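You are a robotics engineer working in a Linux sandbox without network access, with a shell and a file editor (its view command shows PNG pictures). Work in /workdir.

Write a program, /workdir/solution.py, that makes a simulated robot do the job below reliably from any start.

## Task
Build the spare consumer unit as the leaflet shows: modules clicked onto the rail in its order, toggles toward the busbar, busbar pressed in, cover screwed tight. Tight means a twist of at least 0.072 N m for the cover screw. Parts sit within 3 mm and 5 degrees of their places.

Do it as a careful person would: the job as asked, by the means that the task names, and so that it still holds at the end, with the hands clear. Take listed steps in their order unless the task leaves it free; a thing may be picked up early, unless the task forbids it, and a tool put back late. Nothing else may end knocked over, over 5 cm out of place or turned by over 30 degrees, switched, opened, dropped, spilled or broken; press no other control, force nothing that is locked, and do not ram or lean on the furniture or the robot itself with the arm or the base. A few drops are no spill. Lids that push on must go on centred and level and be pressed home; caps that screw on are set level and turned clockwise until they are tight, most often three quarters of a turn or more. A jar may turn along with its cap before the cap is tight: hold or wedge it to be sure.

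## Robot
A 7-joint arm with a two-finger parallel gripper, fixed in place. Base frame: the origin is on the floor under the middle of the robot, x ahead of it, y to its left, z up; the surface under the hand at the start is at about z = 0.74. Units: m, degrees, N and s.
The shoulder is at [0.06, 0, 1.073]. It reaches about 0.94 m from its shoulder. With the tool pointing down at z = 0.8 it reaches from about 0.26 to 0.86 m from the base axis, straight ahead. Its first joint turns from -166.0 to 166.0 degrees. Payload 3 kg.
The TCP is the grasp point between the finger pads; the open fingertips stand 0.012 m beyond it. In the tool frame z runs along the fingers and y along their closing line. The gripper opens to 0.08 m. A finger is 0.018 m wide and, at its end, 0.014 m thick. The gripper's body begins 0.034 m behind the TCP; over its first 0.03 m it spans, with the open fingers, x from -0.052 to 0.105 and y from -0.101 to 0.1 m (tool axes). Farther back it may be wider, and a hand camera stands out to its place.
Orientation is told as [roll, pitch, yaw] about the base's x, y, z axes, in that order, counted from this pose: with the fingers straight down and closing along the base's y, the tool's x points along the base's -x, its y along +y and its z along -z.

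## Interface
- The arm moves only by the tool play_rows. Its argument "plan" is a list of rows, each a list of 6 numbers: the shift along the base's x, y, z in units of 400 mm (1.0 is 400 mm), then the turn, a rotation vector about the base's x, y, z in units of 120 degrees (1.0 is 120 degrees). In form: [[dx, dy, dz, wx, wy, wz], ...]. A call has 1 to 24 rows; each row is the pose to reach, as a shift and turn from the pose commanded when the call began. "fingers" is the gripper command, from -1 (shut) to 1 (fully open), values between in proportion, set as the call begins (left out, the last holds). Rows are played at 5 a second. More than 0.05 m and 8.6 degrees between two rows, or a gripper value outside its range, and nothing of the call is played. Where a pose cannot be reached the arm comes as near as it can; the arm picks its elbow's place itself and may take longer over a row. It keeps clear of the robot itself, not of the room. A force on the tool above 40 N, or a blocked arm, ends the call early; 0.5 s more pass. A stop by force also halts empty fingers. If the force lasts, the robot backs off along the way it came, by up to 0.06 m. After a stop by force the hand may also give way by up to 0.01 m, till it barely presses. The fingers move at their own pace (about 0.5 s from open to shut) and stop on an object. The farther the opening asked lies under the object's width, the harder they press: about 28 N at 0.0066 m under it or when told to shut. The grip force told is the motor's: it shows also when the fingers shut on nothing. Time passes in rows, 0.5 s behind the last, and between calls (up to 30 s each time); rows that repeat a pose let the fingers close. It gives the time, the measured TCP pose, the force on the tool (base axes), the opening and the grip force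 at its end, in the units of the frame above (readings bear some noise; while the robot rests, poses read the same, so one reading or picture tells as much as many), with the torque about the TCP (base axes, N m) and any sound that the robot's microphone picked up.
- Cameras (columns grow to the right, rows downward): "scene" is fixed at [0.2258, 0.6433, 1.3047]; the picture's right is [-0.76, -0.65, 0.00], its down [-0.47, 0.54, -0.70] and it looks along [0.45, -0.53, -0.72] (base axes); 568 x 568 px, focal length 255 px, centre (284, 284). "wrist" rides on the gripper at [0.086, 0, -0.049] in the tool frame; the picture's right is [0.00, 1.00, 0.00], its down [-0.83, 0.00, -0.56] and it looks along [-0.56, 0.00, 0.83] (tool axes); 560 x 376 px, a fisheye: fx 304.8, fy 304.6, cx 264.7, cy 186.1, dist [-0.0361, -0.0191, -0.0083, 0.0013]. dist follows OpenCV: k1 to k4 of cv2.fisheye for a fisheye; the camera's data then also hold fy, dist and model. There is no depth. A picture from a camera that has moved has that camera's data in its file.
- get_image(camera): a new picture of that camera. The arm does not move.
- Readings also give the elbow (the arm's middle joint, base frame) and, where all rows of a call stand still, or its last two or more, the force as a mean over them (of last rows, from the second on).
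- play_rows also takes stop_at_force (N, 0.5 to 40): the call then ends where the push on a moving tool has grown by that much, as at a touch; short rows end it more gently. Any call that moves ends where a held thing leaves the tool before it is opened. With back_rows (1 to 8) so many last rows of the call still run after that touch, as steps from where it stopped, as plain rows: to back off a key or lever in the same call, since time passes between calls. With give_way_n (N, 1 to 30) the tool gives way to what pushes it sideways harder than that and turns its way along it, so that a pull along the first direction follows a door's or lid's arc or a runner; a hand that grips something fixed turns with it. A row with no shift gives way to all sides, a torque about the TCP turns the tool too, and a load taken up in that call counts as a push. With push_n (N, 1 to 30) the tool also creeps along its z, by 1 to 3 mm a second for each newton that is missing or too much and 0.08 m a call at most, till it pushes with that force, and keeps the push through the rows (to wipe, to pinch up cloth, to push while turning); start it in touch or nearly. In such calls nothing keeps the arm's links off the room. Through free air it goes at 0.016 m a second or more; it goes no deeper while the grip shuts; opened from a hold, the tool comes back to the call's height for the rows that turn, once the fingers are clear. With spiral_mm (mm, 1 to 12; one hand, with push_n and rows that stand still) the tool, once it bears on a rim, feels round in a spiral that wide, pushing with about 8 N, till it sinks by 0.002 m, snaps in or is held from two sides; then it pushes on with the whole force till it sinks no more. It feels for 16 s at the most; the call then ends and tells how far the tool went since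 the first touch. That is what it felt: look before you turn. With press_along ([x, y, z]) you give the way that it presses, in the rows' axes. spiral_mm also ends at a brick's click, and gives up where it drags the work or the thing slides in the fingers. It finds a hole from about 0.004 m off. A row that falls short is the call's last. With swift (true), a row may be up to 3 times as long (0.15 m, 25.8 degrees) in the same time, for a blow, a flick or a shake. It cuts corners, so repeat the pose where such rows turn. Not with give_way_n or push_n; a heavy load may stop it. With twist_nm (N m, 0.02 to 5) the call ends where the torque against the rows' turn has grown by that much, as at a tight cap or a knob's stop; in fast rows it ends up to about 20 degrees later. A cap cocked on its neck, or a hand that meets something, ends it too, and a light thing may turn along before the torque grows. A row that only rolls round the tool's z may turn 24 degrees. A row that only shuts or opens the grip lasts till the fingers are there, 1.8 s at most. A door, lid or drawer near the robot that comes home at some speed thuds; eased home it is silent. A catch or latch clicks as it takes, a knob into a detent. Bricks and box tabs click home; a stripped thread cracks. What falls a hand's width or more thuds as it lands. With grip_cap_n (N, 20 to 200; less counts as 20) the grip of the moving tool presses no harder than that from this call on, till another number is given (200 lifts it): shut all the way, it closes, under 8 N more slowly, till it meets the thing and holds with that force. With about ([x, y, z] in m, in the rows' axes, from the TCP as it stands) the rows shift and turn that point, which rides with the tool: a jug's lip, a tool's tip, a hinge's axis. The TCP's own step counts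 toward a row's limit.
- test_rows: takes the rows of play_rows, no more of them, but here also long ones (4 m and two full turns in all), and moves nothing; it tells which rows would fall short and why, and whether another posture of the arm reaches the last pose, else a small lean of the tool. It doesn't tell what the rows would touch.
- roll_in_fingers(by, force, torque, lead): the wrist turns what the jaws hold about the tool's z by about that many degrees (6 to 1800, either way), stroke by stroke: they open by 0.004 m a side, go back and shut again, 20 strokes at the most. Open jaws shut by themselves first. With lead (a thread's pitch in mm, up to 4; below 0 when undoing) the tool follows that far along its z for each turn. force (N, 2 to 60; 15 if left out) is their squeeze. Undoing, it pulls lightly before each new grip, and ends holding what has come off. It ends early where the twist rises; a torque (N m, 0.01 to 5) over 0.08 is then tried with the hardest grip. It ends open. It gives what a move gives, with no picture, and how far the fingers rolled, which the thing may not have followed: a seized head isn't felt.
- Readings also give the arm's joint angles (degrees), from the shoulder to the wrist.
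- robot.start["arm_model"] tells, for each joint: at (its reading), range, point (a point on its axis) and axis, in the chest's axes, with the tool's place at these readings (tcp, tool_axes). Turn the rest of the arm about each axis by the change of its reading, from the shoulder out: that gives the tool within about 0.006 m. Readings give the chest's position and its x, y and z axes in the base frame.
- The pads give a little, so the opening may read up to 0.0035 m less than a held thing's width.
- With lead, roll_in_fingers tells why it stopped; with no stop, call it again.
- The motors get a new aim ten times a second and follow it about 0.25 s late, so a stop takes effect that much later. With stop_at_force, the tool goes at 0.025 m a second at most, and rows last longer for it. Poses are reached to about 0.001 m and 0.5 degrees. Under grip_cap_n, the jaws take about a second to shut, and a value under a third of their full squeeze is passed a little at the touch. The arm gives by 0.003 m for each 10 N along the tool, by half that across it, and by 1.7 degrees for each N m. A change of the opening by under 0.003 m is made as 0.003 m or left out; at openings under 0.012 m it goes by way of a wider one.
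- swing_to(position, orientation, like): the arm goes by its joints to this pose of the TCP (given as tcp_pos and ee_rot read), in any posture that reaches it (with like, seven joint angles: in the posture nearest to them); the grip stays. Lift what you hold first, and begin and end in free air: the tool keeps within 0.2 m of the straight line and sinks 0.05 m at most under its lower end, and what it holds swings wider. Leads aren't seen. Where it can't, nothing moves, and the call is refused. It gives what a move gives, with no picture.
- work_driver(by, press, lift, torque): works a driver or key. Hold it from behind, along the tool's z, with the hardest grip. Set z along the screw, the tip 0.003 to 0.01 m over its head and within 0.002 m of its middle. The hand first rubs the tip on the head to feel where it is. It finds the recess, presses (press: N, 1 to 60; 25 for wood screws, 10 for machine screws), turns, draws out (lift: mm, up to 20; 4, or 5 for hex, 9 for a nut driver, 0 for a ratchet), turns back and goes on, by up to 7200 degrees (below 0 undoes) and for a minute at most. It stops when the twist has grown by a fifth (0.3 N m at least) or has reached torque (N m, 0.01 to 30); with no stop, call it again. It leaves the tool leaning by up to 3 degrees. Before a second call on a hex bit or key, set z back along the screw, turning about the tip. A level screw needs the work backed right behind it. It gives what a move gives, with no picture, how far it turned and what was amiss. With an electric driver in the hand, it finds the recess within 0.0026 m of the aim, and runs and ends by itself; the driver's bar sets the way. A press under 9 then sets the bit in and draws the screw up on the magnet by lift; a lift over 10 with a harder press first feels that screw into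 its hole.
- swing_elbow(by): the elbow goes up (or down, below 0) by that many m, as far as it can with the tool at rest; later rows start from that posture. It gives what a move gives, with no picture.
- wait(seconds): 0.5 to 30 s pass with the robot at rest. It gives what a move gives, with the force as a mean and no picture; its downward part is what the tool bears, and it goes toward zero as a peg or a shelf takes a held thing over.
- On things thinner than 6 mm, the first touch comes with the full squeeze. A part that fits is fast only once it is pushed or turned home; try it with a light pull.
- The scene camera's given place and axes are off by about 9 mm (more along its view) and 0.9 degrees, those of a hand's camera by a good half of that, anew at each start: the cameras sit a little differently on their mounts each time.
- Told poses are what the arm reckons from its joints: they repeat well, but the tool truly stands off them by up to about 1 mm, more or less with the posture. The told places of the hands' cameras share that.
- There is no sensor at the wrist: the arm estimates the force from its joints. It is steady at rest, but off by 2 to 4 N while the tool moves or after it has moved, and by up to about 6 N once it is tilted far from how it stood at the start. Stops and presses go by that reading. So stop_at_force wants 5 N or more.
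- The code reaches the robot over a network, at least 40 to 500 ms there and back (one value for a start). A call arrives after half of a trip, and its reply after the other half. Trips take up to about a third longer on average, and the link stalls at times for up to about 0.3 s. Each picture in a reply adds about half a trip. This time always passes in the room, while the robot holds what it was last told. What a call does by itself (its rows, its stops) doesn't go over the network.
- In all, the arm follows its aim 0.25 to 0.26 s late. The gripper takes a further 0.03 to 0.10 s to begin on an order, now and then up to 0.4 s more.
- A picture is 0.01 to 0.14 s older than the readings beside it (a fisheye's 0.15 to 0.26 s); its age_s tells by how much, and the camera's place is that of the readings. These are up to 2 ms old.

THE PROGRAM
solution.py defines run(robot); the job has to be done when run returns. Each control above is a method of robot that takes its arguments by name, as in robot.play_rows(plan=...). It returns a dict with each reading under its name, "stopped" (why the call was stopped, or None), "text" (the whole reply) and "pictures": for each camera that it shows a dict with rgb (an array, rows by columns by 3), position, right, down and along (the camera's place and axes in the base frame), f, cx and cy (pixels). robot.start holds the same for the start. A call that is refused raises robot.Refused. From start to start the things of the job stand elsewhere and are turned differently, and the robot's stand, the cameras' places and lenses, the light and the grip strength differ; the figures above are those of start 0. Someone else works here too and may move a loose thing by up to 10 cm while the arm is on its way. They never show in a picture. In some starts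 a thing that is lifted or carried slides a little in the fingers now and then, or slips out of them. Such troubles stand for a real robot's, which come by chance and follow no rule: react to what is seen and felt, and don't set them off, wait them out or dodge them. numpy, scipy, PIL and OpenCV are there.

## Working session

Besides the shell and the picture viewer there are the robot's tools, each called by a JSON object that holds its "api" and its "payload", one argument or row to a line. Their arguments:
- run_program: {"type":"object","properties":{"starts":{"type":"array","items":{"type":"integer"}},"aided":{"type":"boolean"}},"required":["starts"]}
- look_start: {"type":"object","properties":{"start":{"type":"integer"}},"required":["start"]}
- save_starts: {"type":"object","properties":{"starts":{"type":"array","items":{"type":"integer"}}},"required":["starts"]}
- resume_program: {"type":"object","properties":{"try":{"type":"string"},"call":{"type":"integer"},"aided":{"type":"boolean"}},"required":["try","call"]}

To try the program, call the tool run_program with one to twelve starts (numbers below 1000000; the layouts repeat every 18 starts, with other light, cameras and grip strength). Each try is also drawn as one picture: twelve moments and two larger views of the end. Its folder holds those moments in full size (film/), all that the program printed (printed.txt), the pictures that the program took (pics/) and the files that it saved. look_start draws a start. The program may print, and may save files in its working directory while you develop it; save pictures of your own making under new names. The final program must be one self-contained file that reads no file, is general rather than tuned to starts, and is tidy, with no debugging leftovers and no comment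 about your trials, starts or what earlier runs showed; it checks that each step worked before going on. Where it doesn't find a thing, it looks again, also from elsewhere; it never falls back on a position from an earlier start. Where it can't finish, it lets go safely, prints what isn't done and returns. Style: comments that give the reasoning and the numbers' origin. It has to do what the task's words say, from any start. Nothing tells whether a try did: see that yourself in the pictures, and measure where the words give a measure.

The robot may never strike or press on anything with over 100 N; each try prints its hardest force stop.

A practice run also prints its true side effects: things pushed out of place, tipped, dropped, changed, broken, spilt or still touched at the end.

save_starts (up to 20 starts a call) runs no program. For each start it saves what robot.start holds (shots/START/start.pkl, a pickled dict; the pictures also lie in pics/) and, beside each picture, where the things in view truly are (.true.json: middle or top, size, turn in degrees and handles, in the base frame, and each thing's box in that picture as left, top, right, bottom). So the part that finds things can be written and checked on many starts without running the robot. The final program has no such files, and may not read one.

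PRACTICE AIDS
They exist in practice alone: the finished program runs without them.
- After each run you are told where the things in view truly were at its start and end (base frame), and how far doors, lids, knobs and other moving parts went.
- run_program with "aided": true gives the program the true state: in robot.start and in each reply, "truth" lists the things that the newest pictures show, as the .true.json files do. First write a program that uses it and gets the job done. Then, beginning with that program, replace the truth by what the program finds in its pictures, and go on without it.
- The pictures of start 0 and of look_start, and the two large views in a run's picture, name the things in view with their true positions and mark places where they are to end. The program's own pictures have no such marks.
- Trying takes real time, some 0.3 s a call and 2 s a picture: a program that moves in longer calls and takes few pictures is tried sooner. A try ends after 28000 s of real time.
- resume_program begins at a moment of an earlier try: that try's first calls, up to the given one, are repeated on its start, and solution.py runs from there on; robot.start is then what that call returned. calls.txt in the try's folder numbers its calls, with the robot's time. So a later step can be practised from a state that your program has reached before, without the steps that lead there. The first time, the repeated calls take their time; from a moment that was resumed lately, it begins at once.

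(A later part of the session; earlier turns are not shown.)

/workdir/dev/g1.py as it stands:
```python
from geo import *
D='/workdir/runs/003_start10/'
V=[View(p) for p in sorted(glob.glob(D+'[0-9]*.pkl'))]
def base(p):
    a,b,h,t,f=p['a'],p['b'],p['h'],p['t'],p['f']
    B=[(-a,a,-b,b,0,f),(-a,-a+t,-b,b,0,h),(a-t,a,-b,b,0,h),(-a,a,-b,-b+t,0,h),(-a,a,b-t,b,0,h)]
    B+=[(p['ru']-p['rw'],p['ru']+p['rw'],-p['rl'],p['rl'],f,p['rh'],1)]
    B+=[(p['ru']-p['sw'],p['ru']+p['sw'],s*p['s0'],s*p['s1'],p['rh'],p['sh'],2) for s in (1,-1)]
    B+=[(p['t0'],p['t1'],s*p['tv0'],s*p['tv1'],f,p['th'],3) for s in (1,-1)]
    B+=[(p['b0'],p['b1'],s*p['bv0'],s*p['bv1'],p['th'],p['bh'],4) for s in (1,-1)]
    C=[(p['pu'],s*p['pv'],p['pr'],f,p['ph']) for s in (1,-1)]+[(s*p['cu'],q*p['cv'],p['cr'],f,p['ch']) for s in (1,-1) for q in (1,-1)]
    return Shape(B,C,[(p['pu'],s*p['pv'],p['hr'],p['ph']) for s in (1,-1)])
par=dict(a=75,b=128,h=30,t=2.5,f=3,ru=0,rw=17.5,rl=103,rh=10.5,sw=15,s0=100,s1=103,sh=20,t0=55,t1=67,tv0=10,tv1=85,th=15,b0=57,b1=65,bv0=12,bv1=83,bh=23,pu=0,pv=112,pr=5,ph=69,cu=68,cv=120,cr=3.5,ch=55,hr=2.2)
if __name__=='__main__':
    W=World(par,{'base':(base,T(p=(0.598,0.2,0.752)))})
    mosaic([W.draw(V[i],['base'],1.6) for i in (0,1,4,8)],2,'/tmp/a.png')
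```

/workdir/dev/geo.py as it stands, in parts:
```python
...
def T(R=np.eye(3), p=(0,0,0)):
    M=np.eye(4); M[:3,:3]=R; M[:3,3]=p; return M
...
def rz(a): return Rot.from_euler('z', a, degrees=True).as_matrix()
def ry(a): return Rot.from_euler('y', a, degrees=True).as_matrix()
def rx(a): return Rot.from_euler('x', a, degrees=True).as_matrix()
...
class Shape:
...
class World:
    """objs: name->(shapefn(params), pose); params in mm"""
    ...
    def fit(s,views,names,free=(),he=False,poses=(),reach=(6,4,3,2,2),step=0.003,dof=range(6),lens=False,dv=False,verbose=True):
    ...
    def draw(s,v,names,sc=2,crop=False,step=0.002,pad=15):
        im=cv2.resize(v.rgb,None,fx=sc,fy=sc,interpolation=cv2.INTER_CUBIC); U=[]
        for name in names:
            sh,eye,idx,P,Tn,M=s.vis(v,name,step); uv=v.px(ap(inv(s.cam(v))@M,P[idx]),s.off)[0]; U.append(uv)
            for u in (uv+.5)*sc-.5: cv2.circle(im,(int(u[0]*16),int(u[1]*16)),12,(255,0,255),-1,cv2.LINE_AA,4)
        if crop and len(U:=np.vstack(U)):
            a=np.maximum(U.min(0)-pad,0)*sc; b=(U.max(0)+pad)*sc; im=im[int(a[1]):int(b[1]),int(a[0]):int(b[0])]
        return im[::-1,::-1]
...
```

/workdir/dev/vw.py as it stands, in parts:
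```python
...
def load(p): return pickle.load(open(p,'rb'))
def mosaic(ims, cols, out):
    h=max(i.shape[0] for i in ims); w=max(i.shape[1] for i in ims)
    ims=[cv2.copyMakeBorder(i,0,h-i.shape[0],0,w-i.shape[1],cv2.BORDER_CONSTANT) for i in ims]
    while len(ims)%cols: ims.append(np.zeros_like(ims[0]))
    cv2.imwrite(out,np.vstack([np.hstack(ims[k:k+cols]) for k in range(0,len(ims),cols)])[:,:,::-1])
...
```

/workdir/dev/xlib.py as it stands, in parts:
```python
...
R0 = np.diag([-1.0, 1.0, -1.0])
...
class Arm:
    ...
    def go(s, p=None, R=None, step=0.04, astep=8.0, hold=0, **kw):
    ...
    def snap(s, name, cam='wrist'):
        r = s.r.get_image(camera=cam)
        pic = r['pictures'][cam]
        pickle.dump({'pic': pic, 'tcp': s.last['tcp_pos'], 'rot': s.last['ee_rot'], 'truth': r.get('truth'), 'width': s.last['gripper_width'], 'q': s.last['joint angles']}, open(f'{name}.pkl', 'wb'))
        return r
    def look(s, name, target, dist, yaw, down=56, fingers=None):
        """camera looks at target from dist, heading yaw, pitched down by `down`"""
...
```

View /tmp/a.png

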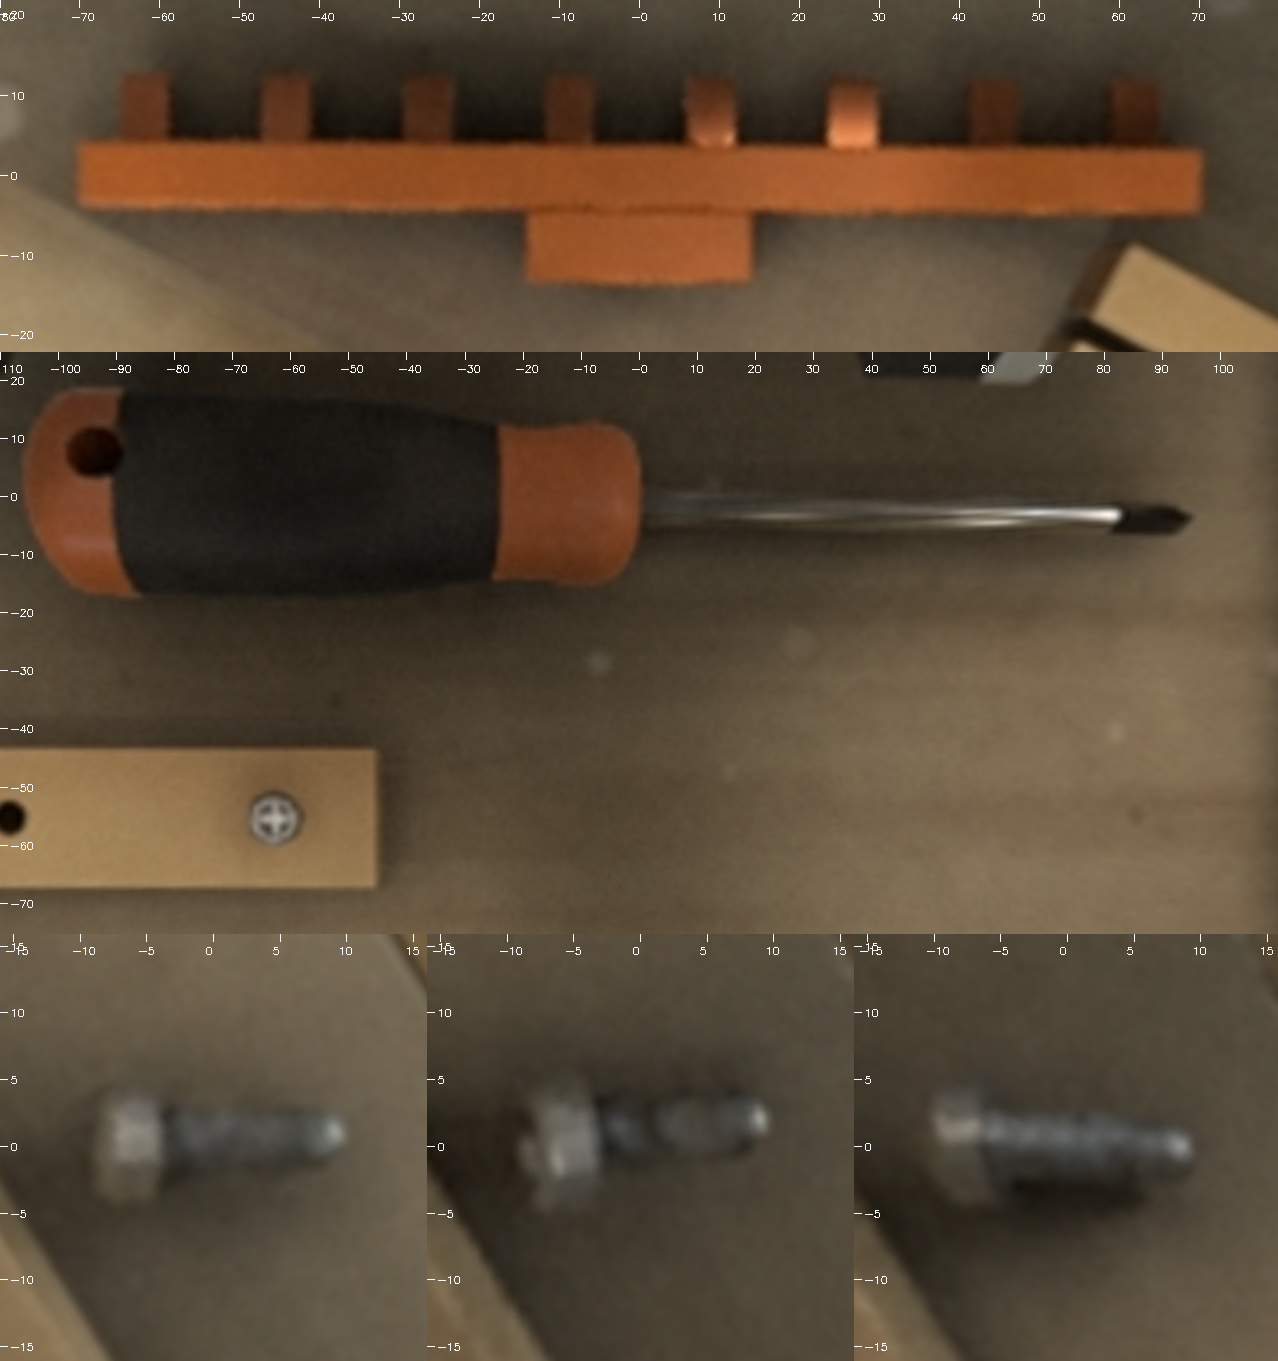

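```bash
cd /workdir/dev && cat > g5.py <<'EOF'
from g1 import *
par,he,dv,Ms=pickle.load(open('/tmp/g3.pkl','rb'))
def mod(w,tog=True):
    def f(p):
        h=p['mw%d'%w]; L=p['ml']; H=p['mh']
        B=[(-L,-p['nw'],-h,h,0,p['nh']),(p['nw'],L,-h,h,0,p['nh']),(-L,L,-h,h,p['nh'],p['sz']),(-L,p['su0'],-h,h,p['sz'],H),(p['su1'],L,-h,h,p['sz'],H),(-p['nl'],p['nl'],-p['nv%d'%w],p['nv%d'%w],H,p['nt'],1)]
        if tog: B.append((p['g0'],p['g1'],-p['gw%d'%w],p['gw%d'%w],p['nt'],p['gt'],2))
        return Shape(B)
    return f
def cover(p):
    a,b,h=p['ca'],p['cb'],p['cH']; u,v=p['wu'],p['wv']; t=p['ct']
    B=[(-a,-u,-b,b,h-t,h),(u,a,-b,b,h-t,h),(-u,u,-b,-v,h-t,h),(-u,u,v,b,h-t,h),(-a,-a+3,-b,b,0,h-t),(a-3,a,-b,b,0,h-t),(-a,a,-b,-b+3,0,h-t),(-a,a,b-3,b,0,h-t)]
    B+=[(s*p['k0'],s*p['k1'],-p['kl'],p['kl'],h,p['kh'],1) for s in (1,-1)]
    return Shape(B,[],[(0,s*p['chv'],p['chr'],h) for s in (1,-1)])
def bus(p):
    B=[(-p['bt'],p['bt'],-p['bl'],p['bl'],p['bz0'],p['bz1']),(-p['tt'],p['tt'],-p['tl'],p['tl'],p['bz1'],p['bz2'])]
    return Shape(B+[(-p['et'],p['et'],(i-3.5)*p['pit']-p['ew'],(i-3.5)*p['pit']+p['ew'],0,p['bz0'],1) for i in range(8)])
def board(p):
    B=[(p['u0'],p['u1'],-p['bv'],p['bv'],-12,0)]+[(p['yu0'],p['yu1'],s*p['y0'],s*p['y1'],0,p['yh'],1) for s in (1,-1)]
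    B+=[(p['hu']+s*p['hg'],p['hu']+s*p['hw'],-p['hl'],p['hl'],0,p['hh'],2) for s in (1,-1)]
    B+=[(p['ku']-p['kw'],p['ku']+p['kw'],p['kv0'],p['kv1'],0,p['kH'],2)]
    return Shape(B,[],[(p['ku'],p[k],p['kr'],p['kH']) for k in ('ka','kb')])
def screw(p): return Shape([],[(0,0,p['hR'],-p['hH'],0),(0,0,p['sR'],-p['sL'],-p['hH'])])
def driver(p): return Shape([],[(0,0,p['d0'],2,p['z0']),(0,0,p['d1'],p['z0'],p['z1'],1),(0,0,p['d2'],p['z1'],p['z2'],2),(0,0,p['d3'],p['z2'],p['z3'],3),(0,0,p['d4'],p['z3'],p['z4'],3),(0,0,p['d5'],p['z4'],p['z5'],4)])
if __name__=='__main__':
    mp=dict(mw1=8.8,mw2=17.8,nv1=8.8,nv2=17.8,ml=42,mh=44.5,nw=17.8,nh=5,sz=35,su0=-37.5,su1=-34.5,nl=22.5,g0=-15,g1=-9,gw1=6,gw2=15,gt=75.5)
    cp=dict(ca=78.5,cb=131.5,cH=40,wu=23,wv=100,ct=3,k0=42,k1=52,kl=40,kh=52,chv=113,chr=2.9)
    bp=dict(bt=4.5,bl=70,bz0=9,bz1=17,bz2=26,tt=4,tl=14,et=.8,pit=17.7,ew=3)
    op=dict(u0=-198,u1=98,bv=430,yu0=-198,yu1=98,y0=424,y1=430,yh=6,hu=-150,hg=1.5,hw=11,hl=45,hh=12,ku=-170,kw=12,kv0=-250,kv1=-170,kH=16,ka=-233,kb=-187,kr=2.9)
    for k in ('h','f','rh','sh','th','bh','ph','ch'): par[k]+=1.4
    par.update(mp,nt=68); par.update(cp); par.update(bp); par.update(op); par.update(hR=4.3,hH=4,sR=2.5,sL=17.5,d0=3,z0=98,d1=13.5,z1=122,d2=15,z2=140,d3=16.5,z3=165,d4=17,z4=190,d5=14,z5=200)
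    W=World(par,{'base':(base,Ms['base']),'cover':(cover,T(p=(.608,-.088,.752))),'board':(board,Ms['base'])}); W.he=he+[0,-.0008,-.0011,0,0,0]
    names=['red','saf','y2','b1','y1','g','k','b2']
    for n in names: W.objs[n]=[mod(2 if n=='saf' else 1,n!='k'),Ms[n]]
    Rb=rz(-62+90)@ry(-90); W.objs['bus']=[bus,T(Rb,np.array([.439,.307,.7565])-Rb@[0,0,.013])]
    W.objs['s1']=[screw,T(p=(.428,-.033,.772))]
    Rs=rz(148+180)@ry(79); W.objs['s2']=[screw,T(Rs,np.array([.42,.199,.7555])+Rs@[0,0,.009])]
    W.objs['drv']=[driver,T(rx(-90),(.483,-.197,.767))]
    W.fit(V,names+['base'],free=[k for k in mp if k not in('sz','su0','su1')],he=True,poses=names,dof=(0,1,5),reach=(3,2),step=0.004)
    W.fit(V[:2]+V[30:],['cover'],free=list(cp),poses=['cover'],dof=(0,1,5),reach=(10,8,6,4,3,2),step=0.003)
    W.fit(V[23:27],['bus'],free=list(bp),poses=['bus'],reach=(6,4,3,2),step=0.001)
    W.fit(V,['board'],free=list(op),reach=(10,8,6,4,3,2),step=0.003)
    W.fit(V[27:30],['s2'],free=['hR','hH','sR','sL'],poses=['s2'],reach=(4,3,2),step=0.0007)
    W.fit(V[30:],['drv'],free=['d0','d1','d2','d3','d4','d5','z0'],poses=['drv'],reach=(8,6,4,3,2),step=0.002)
    pickle.dump((W.par,W.he,W.dv,{k:v[1] for k,v in W.objs.items()}),open('/tmp/g5.pkl','wb'))
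    mosaic([W.draw(V[i],['cover','bus','board','s1','s2','drv'],1.5,step=.003) for i in (24,32,35,37)],2,'/tmp/a.png')
EOF
python3 g5.py
```

```text
n 35929 med 0.368 {'mw1': 8.71, 'mw2': 17.74, 'nv1': 8.62, 'nv2': 17.7, 'ml': 41.93, 'mh': 43.99, 'nw': 18.17, 'nh': 5.16, 'nl': 22.3, 'g0': -15.2, 'g1': -10.6, 'gw1': 6.07, 'gw2': 14.98, 'gt': 75.15}
 he [ 0.64  3.39 -2.46] [-0.36  0.5   0.08] lens [0. 0. 0.]
  red [0.6134 0.3901 0.752 ] [0.   0.   0.11]
  saf [0.6135 0.5302 0.752 ] [0.   0.   0.15]
  y2 [0.6135 0.5901 0.752 ] [0.   0.   0.12]
  b1 [0.4834 0.395  0.752 ] [0.   0.   0.02]
  y1 [0.4835 0.4451 0.752 ] [0.   0.   0.01]
  g [0.4835 0.4951 0.752 ] [ 0.    0.   -0.04]
  k [0.4835 0.5402 0.752 ] [0.   0.   0.01]
  b2 [0.4836 0.5852 0.752 ] [0.   0.   0.05]
n 7933 med 0.227 {'ca': 78.17, 'cb': 131.37, 'cH': 36.19, 'wu': 21.42, 'wv': 99.48, 'ct': 0.02, 'k0': 40.33, 'k1': 51.7, 'kl': 44.37, 'kh': 50.94, 'chv': 112.92, 'chr': 2.8}
  cover [ 0.6081 -0.0879  0.752 ] [ 0.    0.   -0.03]
n 1614 med 0.22 {'bt': 3.82, 'bl': 69.82, 'bz0': 8.58, 'bz1': 16.61, 'bz2': 25.77, 'tt': 3.74, 'tl': 13.82, 'et': 0.0, 'pit': 17.81, 'ew': 2.42}
  bus [0.4503 0.3127 0.7569] [ 179.09  -87.71 -151.35]
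n 12029 med 0.298 {'u0': -197.63, 'u1': 97.55, 'bv': 422.64, 'yu0': -197.81, 'yu1': 98.0, 'y0': 425.5, 'y1': 425.47, 'yh': 3.08, 'hu': -150.18, 'hg': 1.62, 'hw': 11.89, 'hl': 49.7, 'hh': 11.25, 'ku': -169.65, 'kw': 11.97, 'kv0': -250.14, 'kv1': -170.25, 'kH': 15.23, 'ka': -233.0, 'kb': -187.23, 'kr': 2.73}
n 207 med 0.45 {'hR': 3.5, 'hH': 3.69, 'sR': 2.01, 'sL': 16.9}
  s2 [0.4272 0.1947 0.757 ] [ -0.3   77.33 -31.97]
n 2050 med 0.503 {'d0': 1.03, 'd1': 12.54, 'd2': 13.08, 'd3': 15.7, 'd4': 16.32, 'd5': 16.31, 'z0': 106.63}
  drv [ 0.4826 -0.1986  0.7584] [-86.87  -0.    -0.21]
```

View /tmp/a.png

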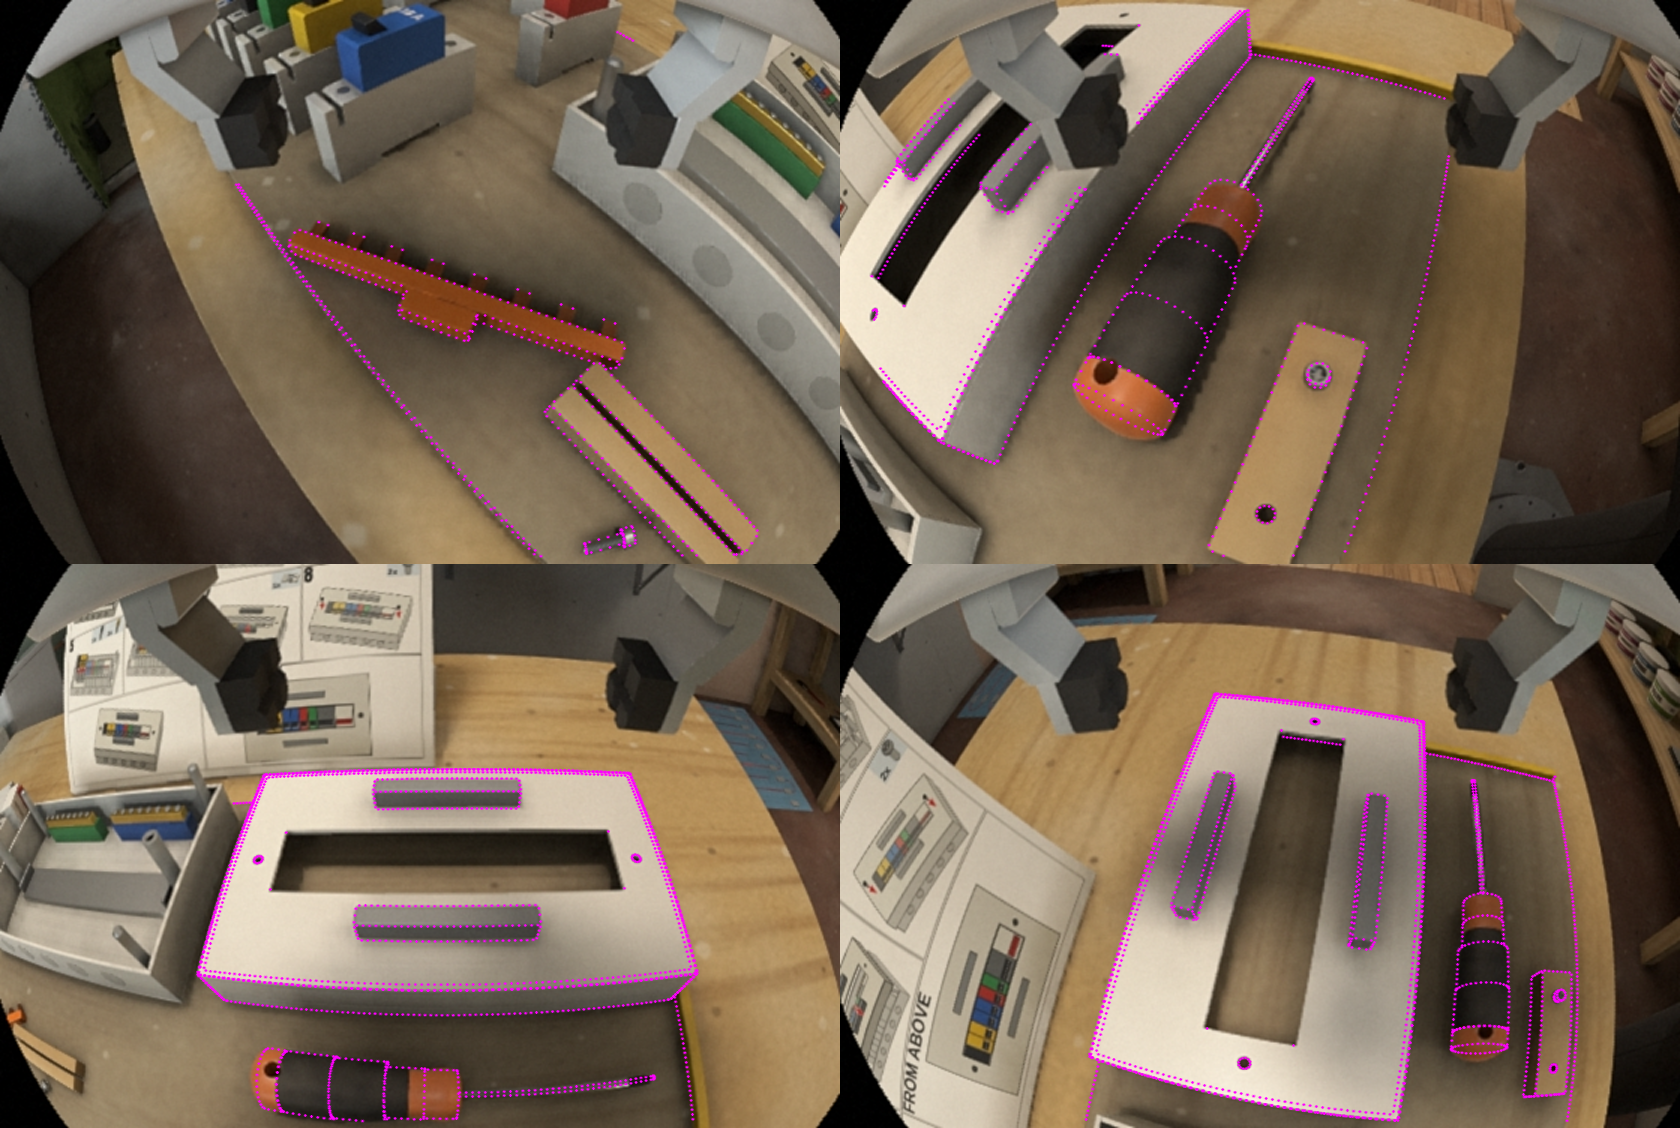

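```bash
cd /workdir && cat > dev/t3.py <<'EOF'
def brief(tag, r):
    t = r['text']
    extra = [l for l in t.split('\n') if not l.startswith(('clock','tcp_pos','ee_rot','force:','ft_torque','gripper_width','finger_force','joint','elbow','chest'))]
    print(tag, r['tcp_pos'], r['ee_rot'], 'F', r['force'], 'T', r['ft_torque'], 'w', r['gripper_width'], r['finger_force'], '|', ' / '.join(extra))
def run(robot):
    a = Arm(robot)
    a.go([0.47, -0.335, 1.0], fingers=0)
    for pitch, x in [(0, .47), (30, .47), (45, .47), (55, .47), (65, .47), (75, .47), (-25, .68), (-35, .68), (-45, .68), (-55, .68)]:
        a.go([x, -0.335, 0.87]); r = a.go([x, -0.335, 0.84 if pitch < -30 else 0.80], ry(pitch) @ R0, hold=2)
        r = a.go([x, -0.335, 0.745], step=0.005, stop_at_force=6); brief(f'pitch {pitch}', r); print('    ', r['joint angles'])
        a.go(a.p + [0, 0, 0.03])
    a.go([0.6, -0.3, 0.98]); a.go([0.55, 0.2, 0.98], rz(90) @ R0)
    Z = 0.752
    def put(x, y, v, w):
        a.go([x, y, 0.92], fingers=0.6); brief('above', a.go([x, y, Z + 0.058], hold=3))
        brief('grip', a.go(hold=4, fingers=-1)); a.go([x, y, 0.92]); brief('lifted', a.go([0.5982, 0.2 + v, 0.92], hold=2)); a.snap(f'held{v}')
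        brief('hover', a.go([0.5982, 0.2 + v, Z + 0.078], hold=3)); a.snap(f'hover{v}')
        brief('touch', a.go([0.5982, 0.2 + v, Z + 0.055], step=0.002, stop_at_force=6))
        for k in range(6):
            brief(' press', a.go(a.p - [0, 0, 0.0015], hold=2))
        a.snap(f'in{v}')
        brief('relax', a.go(a.p + [0, 0, 0.007], hold=2))
        brief('pull', a.go(a.p + [0, 0, 0.003], hold=2))
        brief('relax', a.go(a.p - [0, 0, 0.003], hold=2))
        brief('side', a.go(a.p - [0, 0.002, 0], hold=2))
        brief('back', a.go(a.p + [0, 0.002, 0], hold=2))
        a.go(hold=3, fingers=0.6); a.go([0.5982, 0.2 + v, 0.92])
    put(0.613, 0.53, -0.0445, 2)
    put(0.483, 0.495, -0.0178, 1)
    put(0.613, 0.39, 0.05, 1)
    a.look('end', [0.598, 0.2, 0.79], 0.22, 0, 70)
EOF
cat dev/xlib.py dev/t3.py > solution.py
```

```text
(no output)
```

{"api": "run_program", "payload": {
  "starts": [10]
}}

```text
start 10: the program ran to its end; ended at 174 s after 114 calls; force stops 0; side effects: none; picture: runs/004_start10/film.png
truly, at the start (base frame, m): front cover middle [0.608, -0.088, 0.778], turned -90.0 degrees; main switch middle [0.692, 0.45, 0.77], turned -8.0 degrees; safety switch middle [0.613, 0.53, 0.79], turned -90.0 degrees; forty amp breaker middle [0.483, 0.495, 0.79], turned -90.0 degrees; thirty-two amp breaker middle [0.613, 0.39, 0.79], turned -90.0 degrees; sixteen amp breaker middle [0.483, 0.585, 0.79], turned -90.0 degrees; sixteen amp breaker middle [0.483, 0.395, 0.79], turned -90.0 degrees; six amp breaker middle [0.483, 0.445, 0.79], turned -90.0 degrees; six amp breaker middle [0.613, 0.59, 0.79], turned -90.0 degrees; blank module middle [0.483, 0.54, 0.786], turned -90.0 degrees; busbar middle [0.439,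 0.307, 0.756], turned -62.0 degrees; cover screw middle [0.42, 0.199, 0.756], turned 148.0 degrees; cover screw middle [0.428, -0.033, 0.763], turned -90.0 degrees; cross screwdriver middle [0.483, -0.095, 0.767], turned -90.0 degrees; consumer unit board middle [0.548, 0.2, 0.754], turned -90.0 degrees; consumer unit base middle [0.598, 0.2, 0.787], turned -90.0 degrees
truly, at the end (base frame, m): front cover middle [0.608, -0.088, 0.778], turned -90.0 degrees; main switch middle [0.692, 0.45, 0.77], turned -10.0 degrees; safety switch middle [0.598, 0.155, 0.797], turned -90.0 degrees; forty amp breaker middle [0.598, 0.182, 0.797], turned -90.0 degrees; thirty-two amp breaker middle [0.599, 0.25, 0.796], turned -90.0 degrees; sixteen amp breaker middle [0.483, 0.585, 0.79], turned -90.0 degrees; sixteen amp breaker middle [0.483, 0.395, 0.79], turned -90.0 degrees; six amp breaker middle [0.483, 0.445, 0.79], turned -90.0 degrees; six amp breaker middle [0.613, 0.59, 0.79], turned -90.0 degrees; blank module middle [0.483, 0.54, 0.786], turned -90.0 degrees; busbar middle [0.439, 0.307, 0.756], turned -62.0 degrees; cover screw middle [0.419, 0.198, 0.755], turned -159.0 degrees; cover screw middle [0.428, -0.033, 0.763], turned -90.0 degrees; consumer unit base middle [0.598, 0.2, 0.787], turned -90.0 degrees; consumer unit board middle [0.548, 0.2, 0.754], turned -90.0 degrees; consumer unit leaflet middle [0.835, 0.134, 0.873], turned -89.0 degrees
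21] [-0.1, -0.6, 89.9] F [-0.4, 0.3, 0.2] T [-0.06, -0.1, -0.1] w 0.0638 0.0 | mean force: [-0.41, 0.44, 0.09]
grip [0.6134, 0.3901, 0.8121] [-0.1, -0.6, 89.9] F [-0.5, 0.3, 0.5] T [-0.11, -0.14, -0.16] w 0.0449 33.3 | mean force: [-0.52, 0.38, 0.55]
lifted [0.5984, 0.2506, 0.922] [-0.1, -0.5, 89.9] F [-0.5, 0.3, -1.2] T [-0.16, -0.03, -0.07] w 0.0449 33.0 | mean force: [-0.49, -0.06, -1.09]
hover [0.5986, 0.2503, 0.8322] [-0.1, -0.6, 89.9] F [0.6, -0.3, -1.3] T [-0.04, -0.09, -0.12] w 0.0449 32.8 | mean force: [0.72, -0.15, -1.43]
STOP stopped in row 10: the force on the tool changed by as much as was asked; the commanded pose now lies on the row's line, as far along as the tool got
touch [0.5984, 0.2506, 0.8185] [-0.1, -0.6, 89.9] F [-0.3, -0.9, 0.8] T [0.11, 0.01, 0.14] w 0.0449 32.7 | stopped in row 10: the force on the tool changed by as much as was asked; the commanded pose now lies on the row's line, as far along as the tool got
 press [0.5984, 0.2504, 0.8186] [-0.1, -0.7, 90.0] F [-0.9, 0.7, 2.9] T [0.18, 0.02, 0.14] w 0.0449 32.8 | mean force: [-1.06, 0.7, 2.92]
 press [0.5984, 0.2505, 0.8185] [-0.1, -0.6, 89.9] F [-2.0, -1.1, 7.4] T [0.1, 0.04, 0.17] w 0.0449 33.1 | mean force: [-2.15, -0.98, 7.26]
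SHORT 
 press [0.5984, 0.2504, 0.8185] [-0.1, -0.7, 89.9] F [-3.2, 0.3, 9.7] T [0.1, 0.07, 0.13] w 0.0449 33.1 | mean force: [-3.3, 0.23, 9.68]
 press [0.5984, 0.2505, 0.8185] [-0.1, -0.6, 89.9] F [-4.5, -1.9, 14.2] T [0.05, 0.09, 0.17] w 0.0449 32.8 | mean force: [-4.56, -1.86, 14.28]
 press [0.5985, 0.2504, 0.8185] [-0.1, -0.6, 89.9] F [-5.7, -0.5, 16.7] T [0.05, 0.1, 0.14] w 0.0449 32.9 | mean force: [-5.74, -0.54, 16.65]
SHORT 
 press [0.5985, 0.2505, 0.8185] [-0.1, -0.6, 89.9] F [-7.0, -2.6, 21.2] T [0.01, 0.14, 0.15] w 0.0449 33.1 | mean force: [-6.89, -2.6, 21.06]
SHORT 
relax [0.5985, 0.2504, 0.8185] [-0.1, -0.7, 89.9] F [-1.8, 0.6, 5.1] T [0.14, 0.03, 0.13] w 0.0449 33.4 | mean force: [-1.77, 0.6, 5.08]
pull [0.5982, 0.2502, 0.8195] [-0.1, -0.6, 89.9] F [0.3, -0.7, -1.4] T [0.13, -0.02, 0.1] w 0.0449 33.5 | mean force: [0.26, -0.82, -1.35]
relax [0.5986, 0.2503, 0.8188] [-0.1, -0.6, 89.9] F [-1.6, -1.2, 3.8] T [0.0, 0.02, 0.11] w 0.0449 33.3 | mean force: [-1.46, -1.31, 3.86]
side [0.5987, 0.25, 0.8189] [-0.1, -0.8, 90.0] F [-2.6, 1.4, 4.4] T [0.11, 0.05, 0.08] w 0.0449 32.8 | mean force: [-2.6, 1.45, 4.41]
back [0.5987, 0.2503, 0.8188] [-0.1, -0.6, 89.9] F [-1.5, -1.4, 4.3] T [0.07, 0.07, 0.08] w 0.0449 33.0 | mean force: [-1.47, -1.35, 4.3]
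```

```bash
cat /workdir/runs/004*/printed.txt | cut -c1-330
```

```text
STOP stopped in row 12: the force on the tool changed by as much as was asked; the commanded pose now lies on the row's line, as far along as the tool got
pitch 0 [0.4703, -0.3345, 0.7523] [0.0, 0.0, 0.0] F [-0.6, 1.3, 2.9] T [-0.18, 0.05, 0.08] w 0.0399 0.1 | stopped in row 12: the force on the tool changed by as much as was asked; the commanded pose now lies on the row's line, as far along as the tool got
     [-23.7, 33.5, -12.9, 128.0, 20.6, 20.5, -53.9]
STOP stopped in row 12: the force on the tool changed by as much as was asked; the commanded pose now lies on the row's line, as far along as the tool got
pitch 30 [0.4696, -0.3356, 0.7551] [0.0, 30.1, 0.0] F [-1.6, 0.8, 4.1] T [0.0, -0.4, -0.01] w 0.0401 0.5 | stopped in row 12: the force on the tool changed by as much as was asked; the commanded pose now lies on the row's line, as far along as the tool got
     [-13.0, 43.0, -22.4, 109.1, -1.1, 55.9, -32.4]
STOP stopped in row 12: the force on the tool changed by as much as was asked; the commanded pose now lies on the row's line, as far along as the tool got
pitch 45 [0.4702, -0.3349, 0.7551] [0.2, 44.8, 0.1] F [-1.4, 1.0, 4.3] T [-0.3, -0.44, 0.08] w 0.0399 0.0 | stopped in row 12: the force on the tool changed by as much as was asked; the commanded pose now lies on the row's line, as far along as the tool got
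     [-12.2, 51.1, -22.3, 96.3, -5.3, 74.2, -29.5]
STOP stopped in row 11: the force on the tool changed by as much as was asked; the commanded pose now lies on the row's line, as far along as the tool got
pitch 55 [0.4702, -0.3344, 0.757] [-0.1, 55.1, -0.2] F [-2.2, 0.4, 4.3] T [-0.14, -0.6, 0.16] w 0.0399 0.1 | stopped in row 11: the force on the tool changed by as much as was asked; the commanded pose now lies on the row's line, as far along as the tool got
     [-12.2, 57.6, -22.0, 86.4, -8.0, 87.0, -28.7]
STOP stopped in row 9: the force on the tool changed by as much as was asked; the commanded pose now lies on the row's line, as far along as the tool got
pitch 65 [0.47, -0.3349, 0.768] [0.0, 64.9, 0.2] F [-1.5, 0.5, 4.3] T [-0.23, -0.49, 0.02] w 0.0399 0.0 | stopped in row 9: the force on the tool changed by as much as was asked; the commanded pose now lies on the row's line, as far along as the tool got
     [-12.3, 63.5, -22.0, 76.9, -11.0, 99.4, -29.6]
STOP stopped in row 7: the force on the tool changed by as much as was asked; the commanded pose now lies on the row's line, as far along as the tool got
pitch 75 [0.4699, -0.3357, 0.7787] [0.3, 75.0, 0.0] F [-1.2, 0.6, 2.8] T [-0.23, -0.5, 0.19] w 0.0399 0.1 | stopped in row 7: the force on the tool changed by as much as was asked; the commanded pose now lies on the row's line, as far along as the tool got
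     [-12.9, 71.0, -22.3, 65.4, -13.7, 112.6, -31.7]
SHORT 
STOP stopped in row 12: the force on the tool changed by as much as was asked; the commanded pose now lies on the row's line, as far along as the tool got
pitch -25 [0.6791, -0.3349, 0.7548] [0.0, -24.5, 0.0] F [0.3, 0.5, -0.2] T [-0.07, -0.01, 0.03] w 0.0399 0.0 | stopped in row 12: the force on the tool changed by as much as was asked; the commanded pose now lies on the row's line, as far along as the tool got
     [-35.2, 49.8, 9.0, 100.5, 31.8, 10.3, -61.1]
STOP stopped in row 19: the force on the tool changed by as much as was asked; the commanded pose now lies on the row's line, as far along as the tool got
pitch -35 [0.6802, -0.3351, 0.7551] [0.1, -35.4, -0.1] F [1.2, 1.1, 0.0] T [0.02, 0.19, -0.19] w 0.0399 0.0 | stopped in row 19: the force on the tool changed by as much as was asked; the commanded pose now lies on the row's line, as far along as the tool got
     [-52.1, 54.8, 29.3, 102.3, 39.8, -2.5, -80.3]
STOP stopped in row 16: the force on the tool changed by as much as was asked; the commanded pose now lies on the row's line, as far along as the tool got
pitch -45 [0.6801, -0.3353, 0.7722] [-0.3, -44.6, 0.2] F [0.3, 0.8, -1.5] T [0.05, -0.02, -0.14] w 0.0399 0.0 | stopped in row 16: the force on the tool changed by as much as was asked; the commanded pose now lies on the row's line, as far along as the tool got
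     [-68.9, 63.7, 48.7, 105.4, 36.6, -12.8, -92.6]
STOP stopped in row 12: the force on the tool changed by as much as was asked; the commanded pose now lies on the row's line, as far along as the tool got
pitch -55 [0.6802, -0.3341, 0.7899] [0.3, -54.9, 0.0] F [0.1, 1.5, -1.8] T [0.04, 0.09, -0.29] w 0.0399 0.1 | stopped in row 12: the force on the tool changed by as much as was asked; the commanded pose now lies on the row's line, as far along as the tool got
     [-81.8, 76.7, 61.8, 109.4, 23.5, -19.5, -96.5]
above [0.6134, 0.5291, 0.8102] [-0.2, -0.5, 89.9] F [-1.0, -0.5, -0.1] T [0.06, -0.11, -0.06] w 0.0639 0.0 | mean force: [-0.9, -0.66, -0.26]
grip [0.6133, 0.5292, 0.8102] [-0.2, -0.5, 89.9] F [-1.0, -0.3, -0.3] T [0.03, -0.13, -0.04] w 0.0449 33.2 | mean force: [-1.07, -0.36, -0.1]
lifted [0.5977, 0.1548, 0.92] [-0.2, -0.5, 89.9] F [-0.7, -0.6, -2.4] T [0.01, -0.16, 0.0] w 0.0449 32.3 | mean force: [-0.52, -1.01, -2.29]
hover [0.5982, 0.155, 0.83] [-0.2, -0.5, 89.9] F [-0.4, -0.4, -1.6] T [0.01, -0.11, -0.03] w 0.0449 32.9 | mean force: [-0.37, -0.16, -1.85]
STOP stopped in row 8: the force on the tool changed by as much as was asked; the commanded pose now lies on the row's line, as far along as the tool got
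touch [0.5984, 0.1546, 0.8181] [-0.2, -0.5, 89.9] F [-0.4, -0.5, 0.1] T [-0.19, -0.09, 0.02] w 0.0449 33.5 | stopped in row 8: the force on the tool changed by as much as was asked; the commanded pose now lies on the row's line, as far along as the tool got
 press [0.5984, 0.1545, 0.8181] [-0.2, -0.5, 89.9] F [-0.7, -0.2, 2.8] T [-0.18, -0.06, 0.01] w 0.0449 32.2 | mean force: [-0.74, -0.27, 2.9]
 press [0.5984, 0.1547, 0.818] [-0.2, -0.4, 89.8] F [-1.0, -1.8, 5.4] T [-0.21, -0.06, 0.0] w 0.0449 33.1 | mean force: [-1.0, -1.84, 5.41]
SHORT 
 press [0.5986, 0.1546, 0.818] [-0.1, -0.5, 89.9] F [-2.8, -0.9, 10.4] T [-0.18, 0.0, 0.0] w 0.0449 33.1 | mean force: [-2.75, -0.88, 10.41]
 press [0.5986, 0.1547, 0.8179] [-0.1, -0.4, 89.9] F [-3.2, -2.3, 12.7] T [-0.24, 0.04, 0.01] w 0.0449 33.6 | mean force: [-3.17, -2.35, 12.82]
 press [0.5988, 0.1546, 0.8178] [0.1, -0.6, 89.9] F [-4.7, -1.3, 17.6] T [-0.18, 0.17, -0.01] w 0.0449 32.6 | mean force: [-4.81, -1.33, 17.66]
 press [0.598, 0.1541, 0.8168] [-0.1, -0.5, 89.9] F [-6.9, -3.9, 19.2] T [-0.18, 0.16, 0.01] w 0.0449 33.3 | mean force: [-7.0, -3.58, 19.17] / heard: snap
relax [0.5979, 0.1542, 0.8168] [-0.1, -0.5, 89.9] F [0.9, -2.4, 1.2] T [-0.17, -0.03, 0.02] w 0.0449 33.3 | mean force: [0.85, -2.35, 1.95]
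SHORT 
pull [0.5979, 0.1542, 0.8168] [-0.1, -0.5, 89.9] F [3.6, -2.0, -6.1] T [-0.16, -0.09, 0.05] w 0.0449 33.1 | mean force: [3.57, -2.07, -6.07]
relax [0.5979, 0.1542, 0.8168] [-0.1, -0.5, 89.9] F [1.0, -2.5, 1.0] T [-0.15, -0.04, 0.02] w 0.0449 33.2 | mean force: [1.1, -2.45, 1.23]
side [0.5979, 0.1542, 0.8168] [-0.1, -0.5, 89.9] F [-0.5, 2.6, 0.9] T [-0.17, -0.03, -0.02] w 0.0449 33.0 | mean force: [-0.49, 2.29, 1.08]
back [0.5979, 0.1542, 0.8168] [-0.1, -0.5, 89.9] F [0.6, -2.3, 0.9] T [-0.13, 0.0, 0.01] w 0.0449 33.1 | mean force: [0.8, -1.39, 0.72]
above [0.4831, 0.4957, 0.812] [-0.1, -0.5, 89.9] F [0.2, 0.4, 0.2] T [-0.19, -0.09, 0.0] w 0.0639 0.0 | mean force: [0.18, 0.42, 0.08]
grip [0.483, 0.4957, 0.8121] [-0.1, -0.5, 89.9] F [0.1, 0.3, 0.2] T [-0.18, -0.1, -0.01] w 0.0449 33.2 | mean force: [0.21, 0.27, 0.26]
lifted [0.598, 0.1829, 0.9226] [-0.1, -0.5, 89.9] F [-0.2, 0.3, -1.6] T [-0.04, 0.0, -0.04] w 0.0449 32.7 | mean force: [-0.31, 0.09, -1.45]
hover [0.5986, 0.1825, 0.8324] [-0.1, -0.5, 89.9] F [-0.7, 0.5, -0.5] T [-0.1, -0.11, -0.03] w 0.0449 33.1 | mean force: [-0.53, 0.46, -0.89]
STOP stopped in row 8: the force on the tool changed by as much as was asked; the commanded pose now lies on the row's line, as far along as the tool got
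touch [0.5984, 0.1829, 0.82] [-0.1, -0.5, 89.9] F [-0.1, 0.6, 1.5] T [-0.2, -0.05, -0.01] w 0.0449 32.8 | stopped in row 8: the force on the tool changed by as much as was asked; the commanded pose now lies on the row's line, as far along as the tool got
 press [0.5984, 0.1829, 0.82] [-0.1, -0.5, 89.9] F [-0.4, 0.5, 3.6] T [-0.18, -0.03, -0.01] w 0.0449 32.9 | mean force: [-0.52, 0.5, 3.64]
 press [0.5985, 0.1828, 0.8199] [0.0, -0.5, 89.9] F [-2.0, 0.3, 8.4] T [-0.21, 0.05, 0.0] w 0.0449 33.0 | mean force: [-1.91, 0.27, 8.47]
SHORT 
 press [0.5986, 0.1828, 0.8199] [0.0, -0.5, 89.9] F [-2.9, 0.1, 10.9] T [-0.21, 0.1, 0.0] w 0.0449 33.3 | mean force: [-2.86, 0.16, 10.97]
 press [0.5987, 0.1829, 0.8198] [0.1, -0.5, 89.9] F [-4.5, -0.1, 15.7] T [-0.23, 0.19, 0.01] w 0.0449 32.5 | mean force: [-4.42, -0.08, 15.52]
 press [0.5988, 0.1829, 0.8197] [0.2, -0.5, 89.9] F [-5.2, -0.2, 18.0] T [-0.25, 0.26, 0.01] w 0.0449 33.5 | mean force: [-5.23, -0.25, 18.13]
 press [0.5979, 0.1828, 0.8186] [0.0, -0.6, 89.9] F [-7.5, -1.2, 19.0] T [-0.2, 0.07, 0.03] w 0.0449 32.9 | mean force: [-7.64, -1.26, 18.99] / heard: snap
relax [0.5979, 0.1828, 0.8186] [-0.1, -0.6, 89.9] F [-0.6, 0.2, 3.9] T [-0.12, -0.03, 0.01] w 0.0449 32.5 | mean force: [-0.47, 0.24, 3.82]
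SHORT 
pull [0.5979, 0.1828, 0.8186] [-0.1, -0.6, 89.9] F [1.0, 0.3, -5.0] T [-0.1, -0.07, 0.02] w 0.0449 32.9 | mean force: [1.47, 0.5, -4.44]
relax [0.5979, 0.1828, 0.8186] [-0.1, -0.6, 89.9] F [-0.1, 0.3, 0.6] T [-0.13, -0.04, 0.02] w 0.0449 33.1 | mean force: [-0.46, 0.15, 0.25]
side [0.5979, 0.1828, 0.8186] [0.0, -0.6, 89.9] F [-2.1, 4.1, 3.3] T [-0.15, -0.04, -0.03] w 0.0449 33.0 | mean force: [-1.9, 3.97, 3.37]
back [0.5979, 0.1828, 0.8186] [-0.1, -0.6, 89.9] F [-0.6, 0.8, 3.4] T [-0.13, -0.03, 0.02] w 0.0449 33.3 | mean force: [-0.71, 0.88, 3.5]
above [0.6135, 0.3901, 0.8121] [-0.1, -0.6, 89.9] F [-0.4, 0.3, 0.2] T [-0.06, -0.1, -0.1] w 0.0638 0.0 | mean force: [-0.41, 0.44, 0.09]
grip [0.6134, 0.3901, 0.8121] [-0.1, -0.6, 89.9] F [-0.5, 0.3, 0.5] T [-0.11, -0.14, -0.16] w 0.0449 33.3 | mean force: [-0.52, 0.38, 0.55]
lifted [0.5984, 0.2506, 0.922] [-0.1, -0.5, 89.9] F [-0.5, 0.3, -1.2] T [-0.16, -0.03, -0.07] w 0.0449 33.0 | mean force: [-0.49, -0.06, -1.09]
hover [0.5986, 0.2503, 0.8322] [-0.1, -0.6, 89.9] F [0.6, -0.3, -1.3] T [-0.04, -0.09, -0.12] w 0.0449 32.8 | mean force: [0.72, -0.15, -1.43]
STOP stopped in row 10: the force on the tool changed by as much as was asked; the commanded pose now lies on the row's line, as far along as the tool got
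touch [0.5984, 0.2506, 0.8185] [-0.1, -0.6, 89.9] F [-0.3, -0.9, 0.8] T [0.11, 0.01, 0.14] w 0.0449 32.7 | stopped in row 10: the force on the tool changed by as much as was asked; the commanded pose now lies on the row's line, as far along as the tool got
 press [0.5984, 0.2504, 0.8186] [-0.1, -0.7, 90.0] F [-0.9, 0.7, 2.9] T [0.18, 0.02, 0.14] w 0.0449 32.8 | mean force: [-1.06, 0.7, 2.92]
 press [0.5984, 0.2505, 0.8185] [-0.1, -0.6, 89.9] F [-2.0, -1.1, 7.4] T [0.1, 0.04, 0.17] w 0.0449 33.1 | mean force: [-2.15, -0.98, 7.26]
SHORT 
 press [0.5984, 0.2504, 0.8185] [-0.1, -0.7, 89.9] F [-3.2, 0.3, 9.7] T [0.1, 0.07, 0.13] w 0.0449 33.1 | mean force: [-3.3, 0.23, 9.68]
 press [0.5984, 0.2505, 0.8185] [-0.1, -0.6, 89.9] F [-4.5, -1.9, 14.2] T [0.05, 0.09, 0.17] w 0.0449 32.8 | mean force: [-4.56, -1.86, 14.28]
 press [0.5985, 0.2504, 0.8185] [-0.1, -0.6, 89.9] F [-5.7, -0.5, 16.7] T [0.05, 0.1, 0.14] w 0.0449 32.9 | mean force: [-5.74, -0.54, 16.65]
SHORT 
 press [0.5985, 0.2505, 0.8185] [-0.1, -0.6, 89.9] F [-7.0, -2.6, 21.2] T [0.01, 0.14, 0.15] w 0.0449 33.1 | mean force: [-6.89, -2.6, 21.06]
SHORT 
relax [0.5985, 0.2504, 0.8185] [-0.1, -0.7, 89.9] F [-1.8, 0.6, 5.1] T [0.14, 0.03, 0.13] w 0.0449 33.4 | mean force: [-1.77, 0.6, 5.08]
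pull [0.5982, 0.2502, 0.8195] [-0.1, -0.6, 89.9] F [0.3, -0.7, -1.4] T [0.13, -0.02, 0.1] w 0.0449 33.5 | mean force: [0.26, -0.82, -1.35]
relax [0.5986, 0.2503, 0.8188] [-0.1, -0.6, 89.9] F [-1.6, -1.2, 3.8] T [0.0, 0.02, 0.11] w 0.0449 33.3 | mean force: [-1.46, -1.31, 3.86]
side [0.5987, 0.25, 0.8189] [-0.1, -0.8, 90.0] F [-2.6, 1.4, 4.4] T [0.11, 0.05, 0.08] w 0.0449 32.8 | mean force: [-2.6, 1.45, 4.41]
back [0.5987, 0.2503, 0.8188] [-0.1, -0.6, 89.9] F [-1.5, -1.4, 4.3] T [0.07, 0.07, 0.08] w 0.0449 33.0 | mean force: [-1.47, -1.35, 4.3]
```

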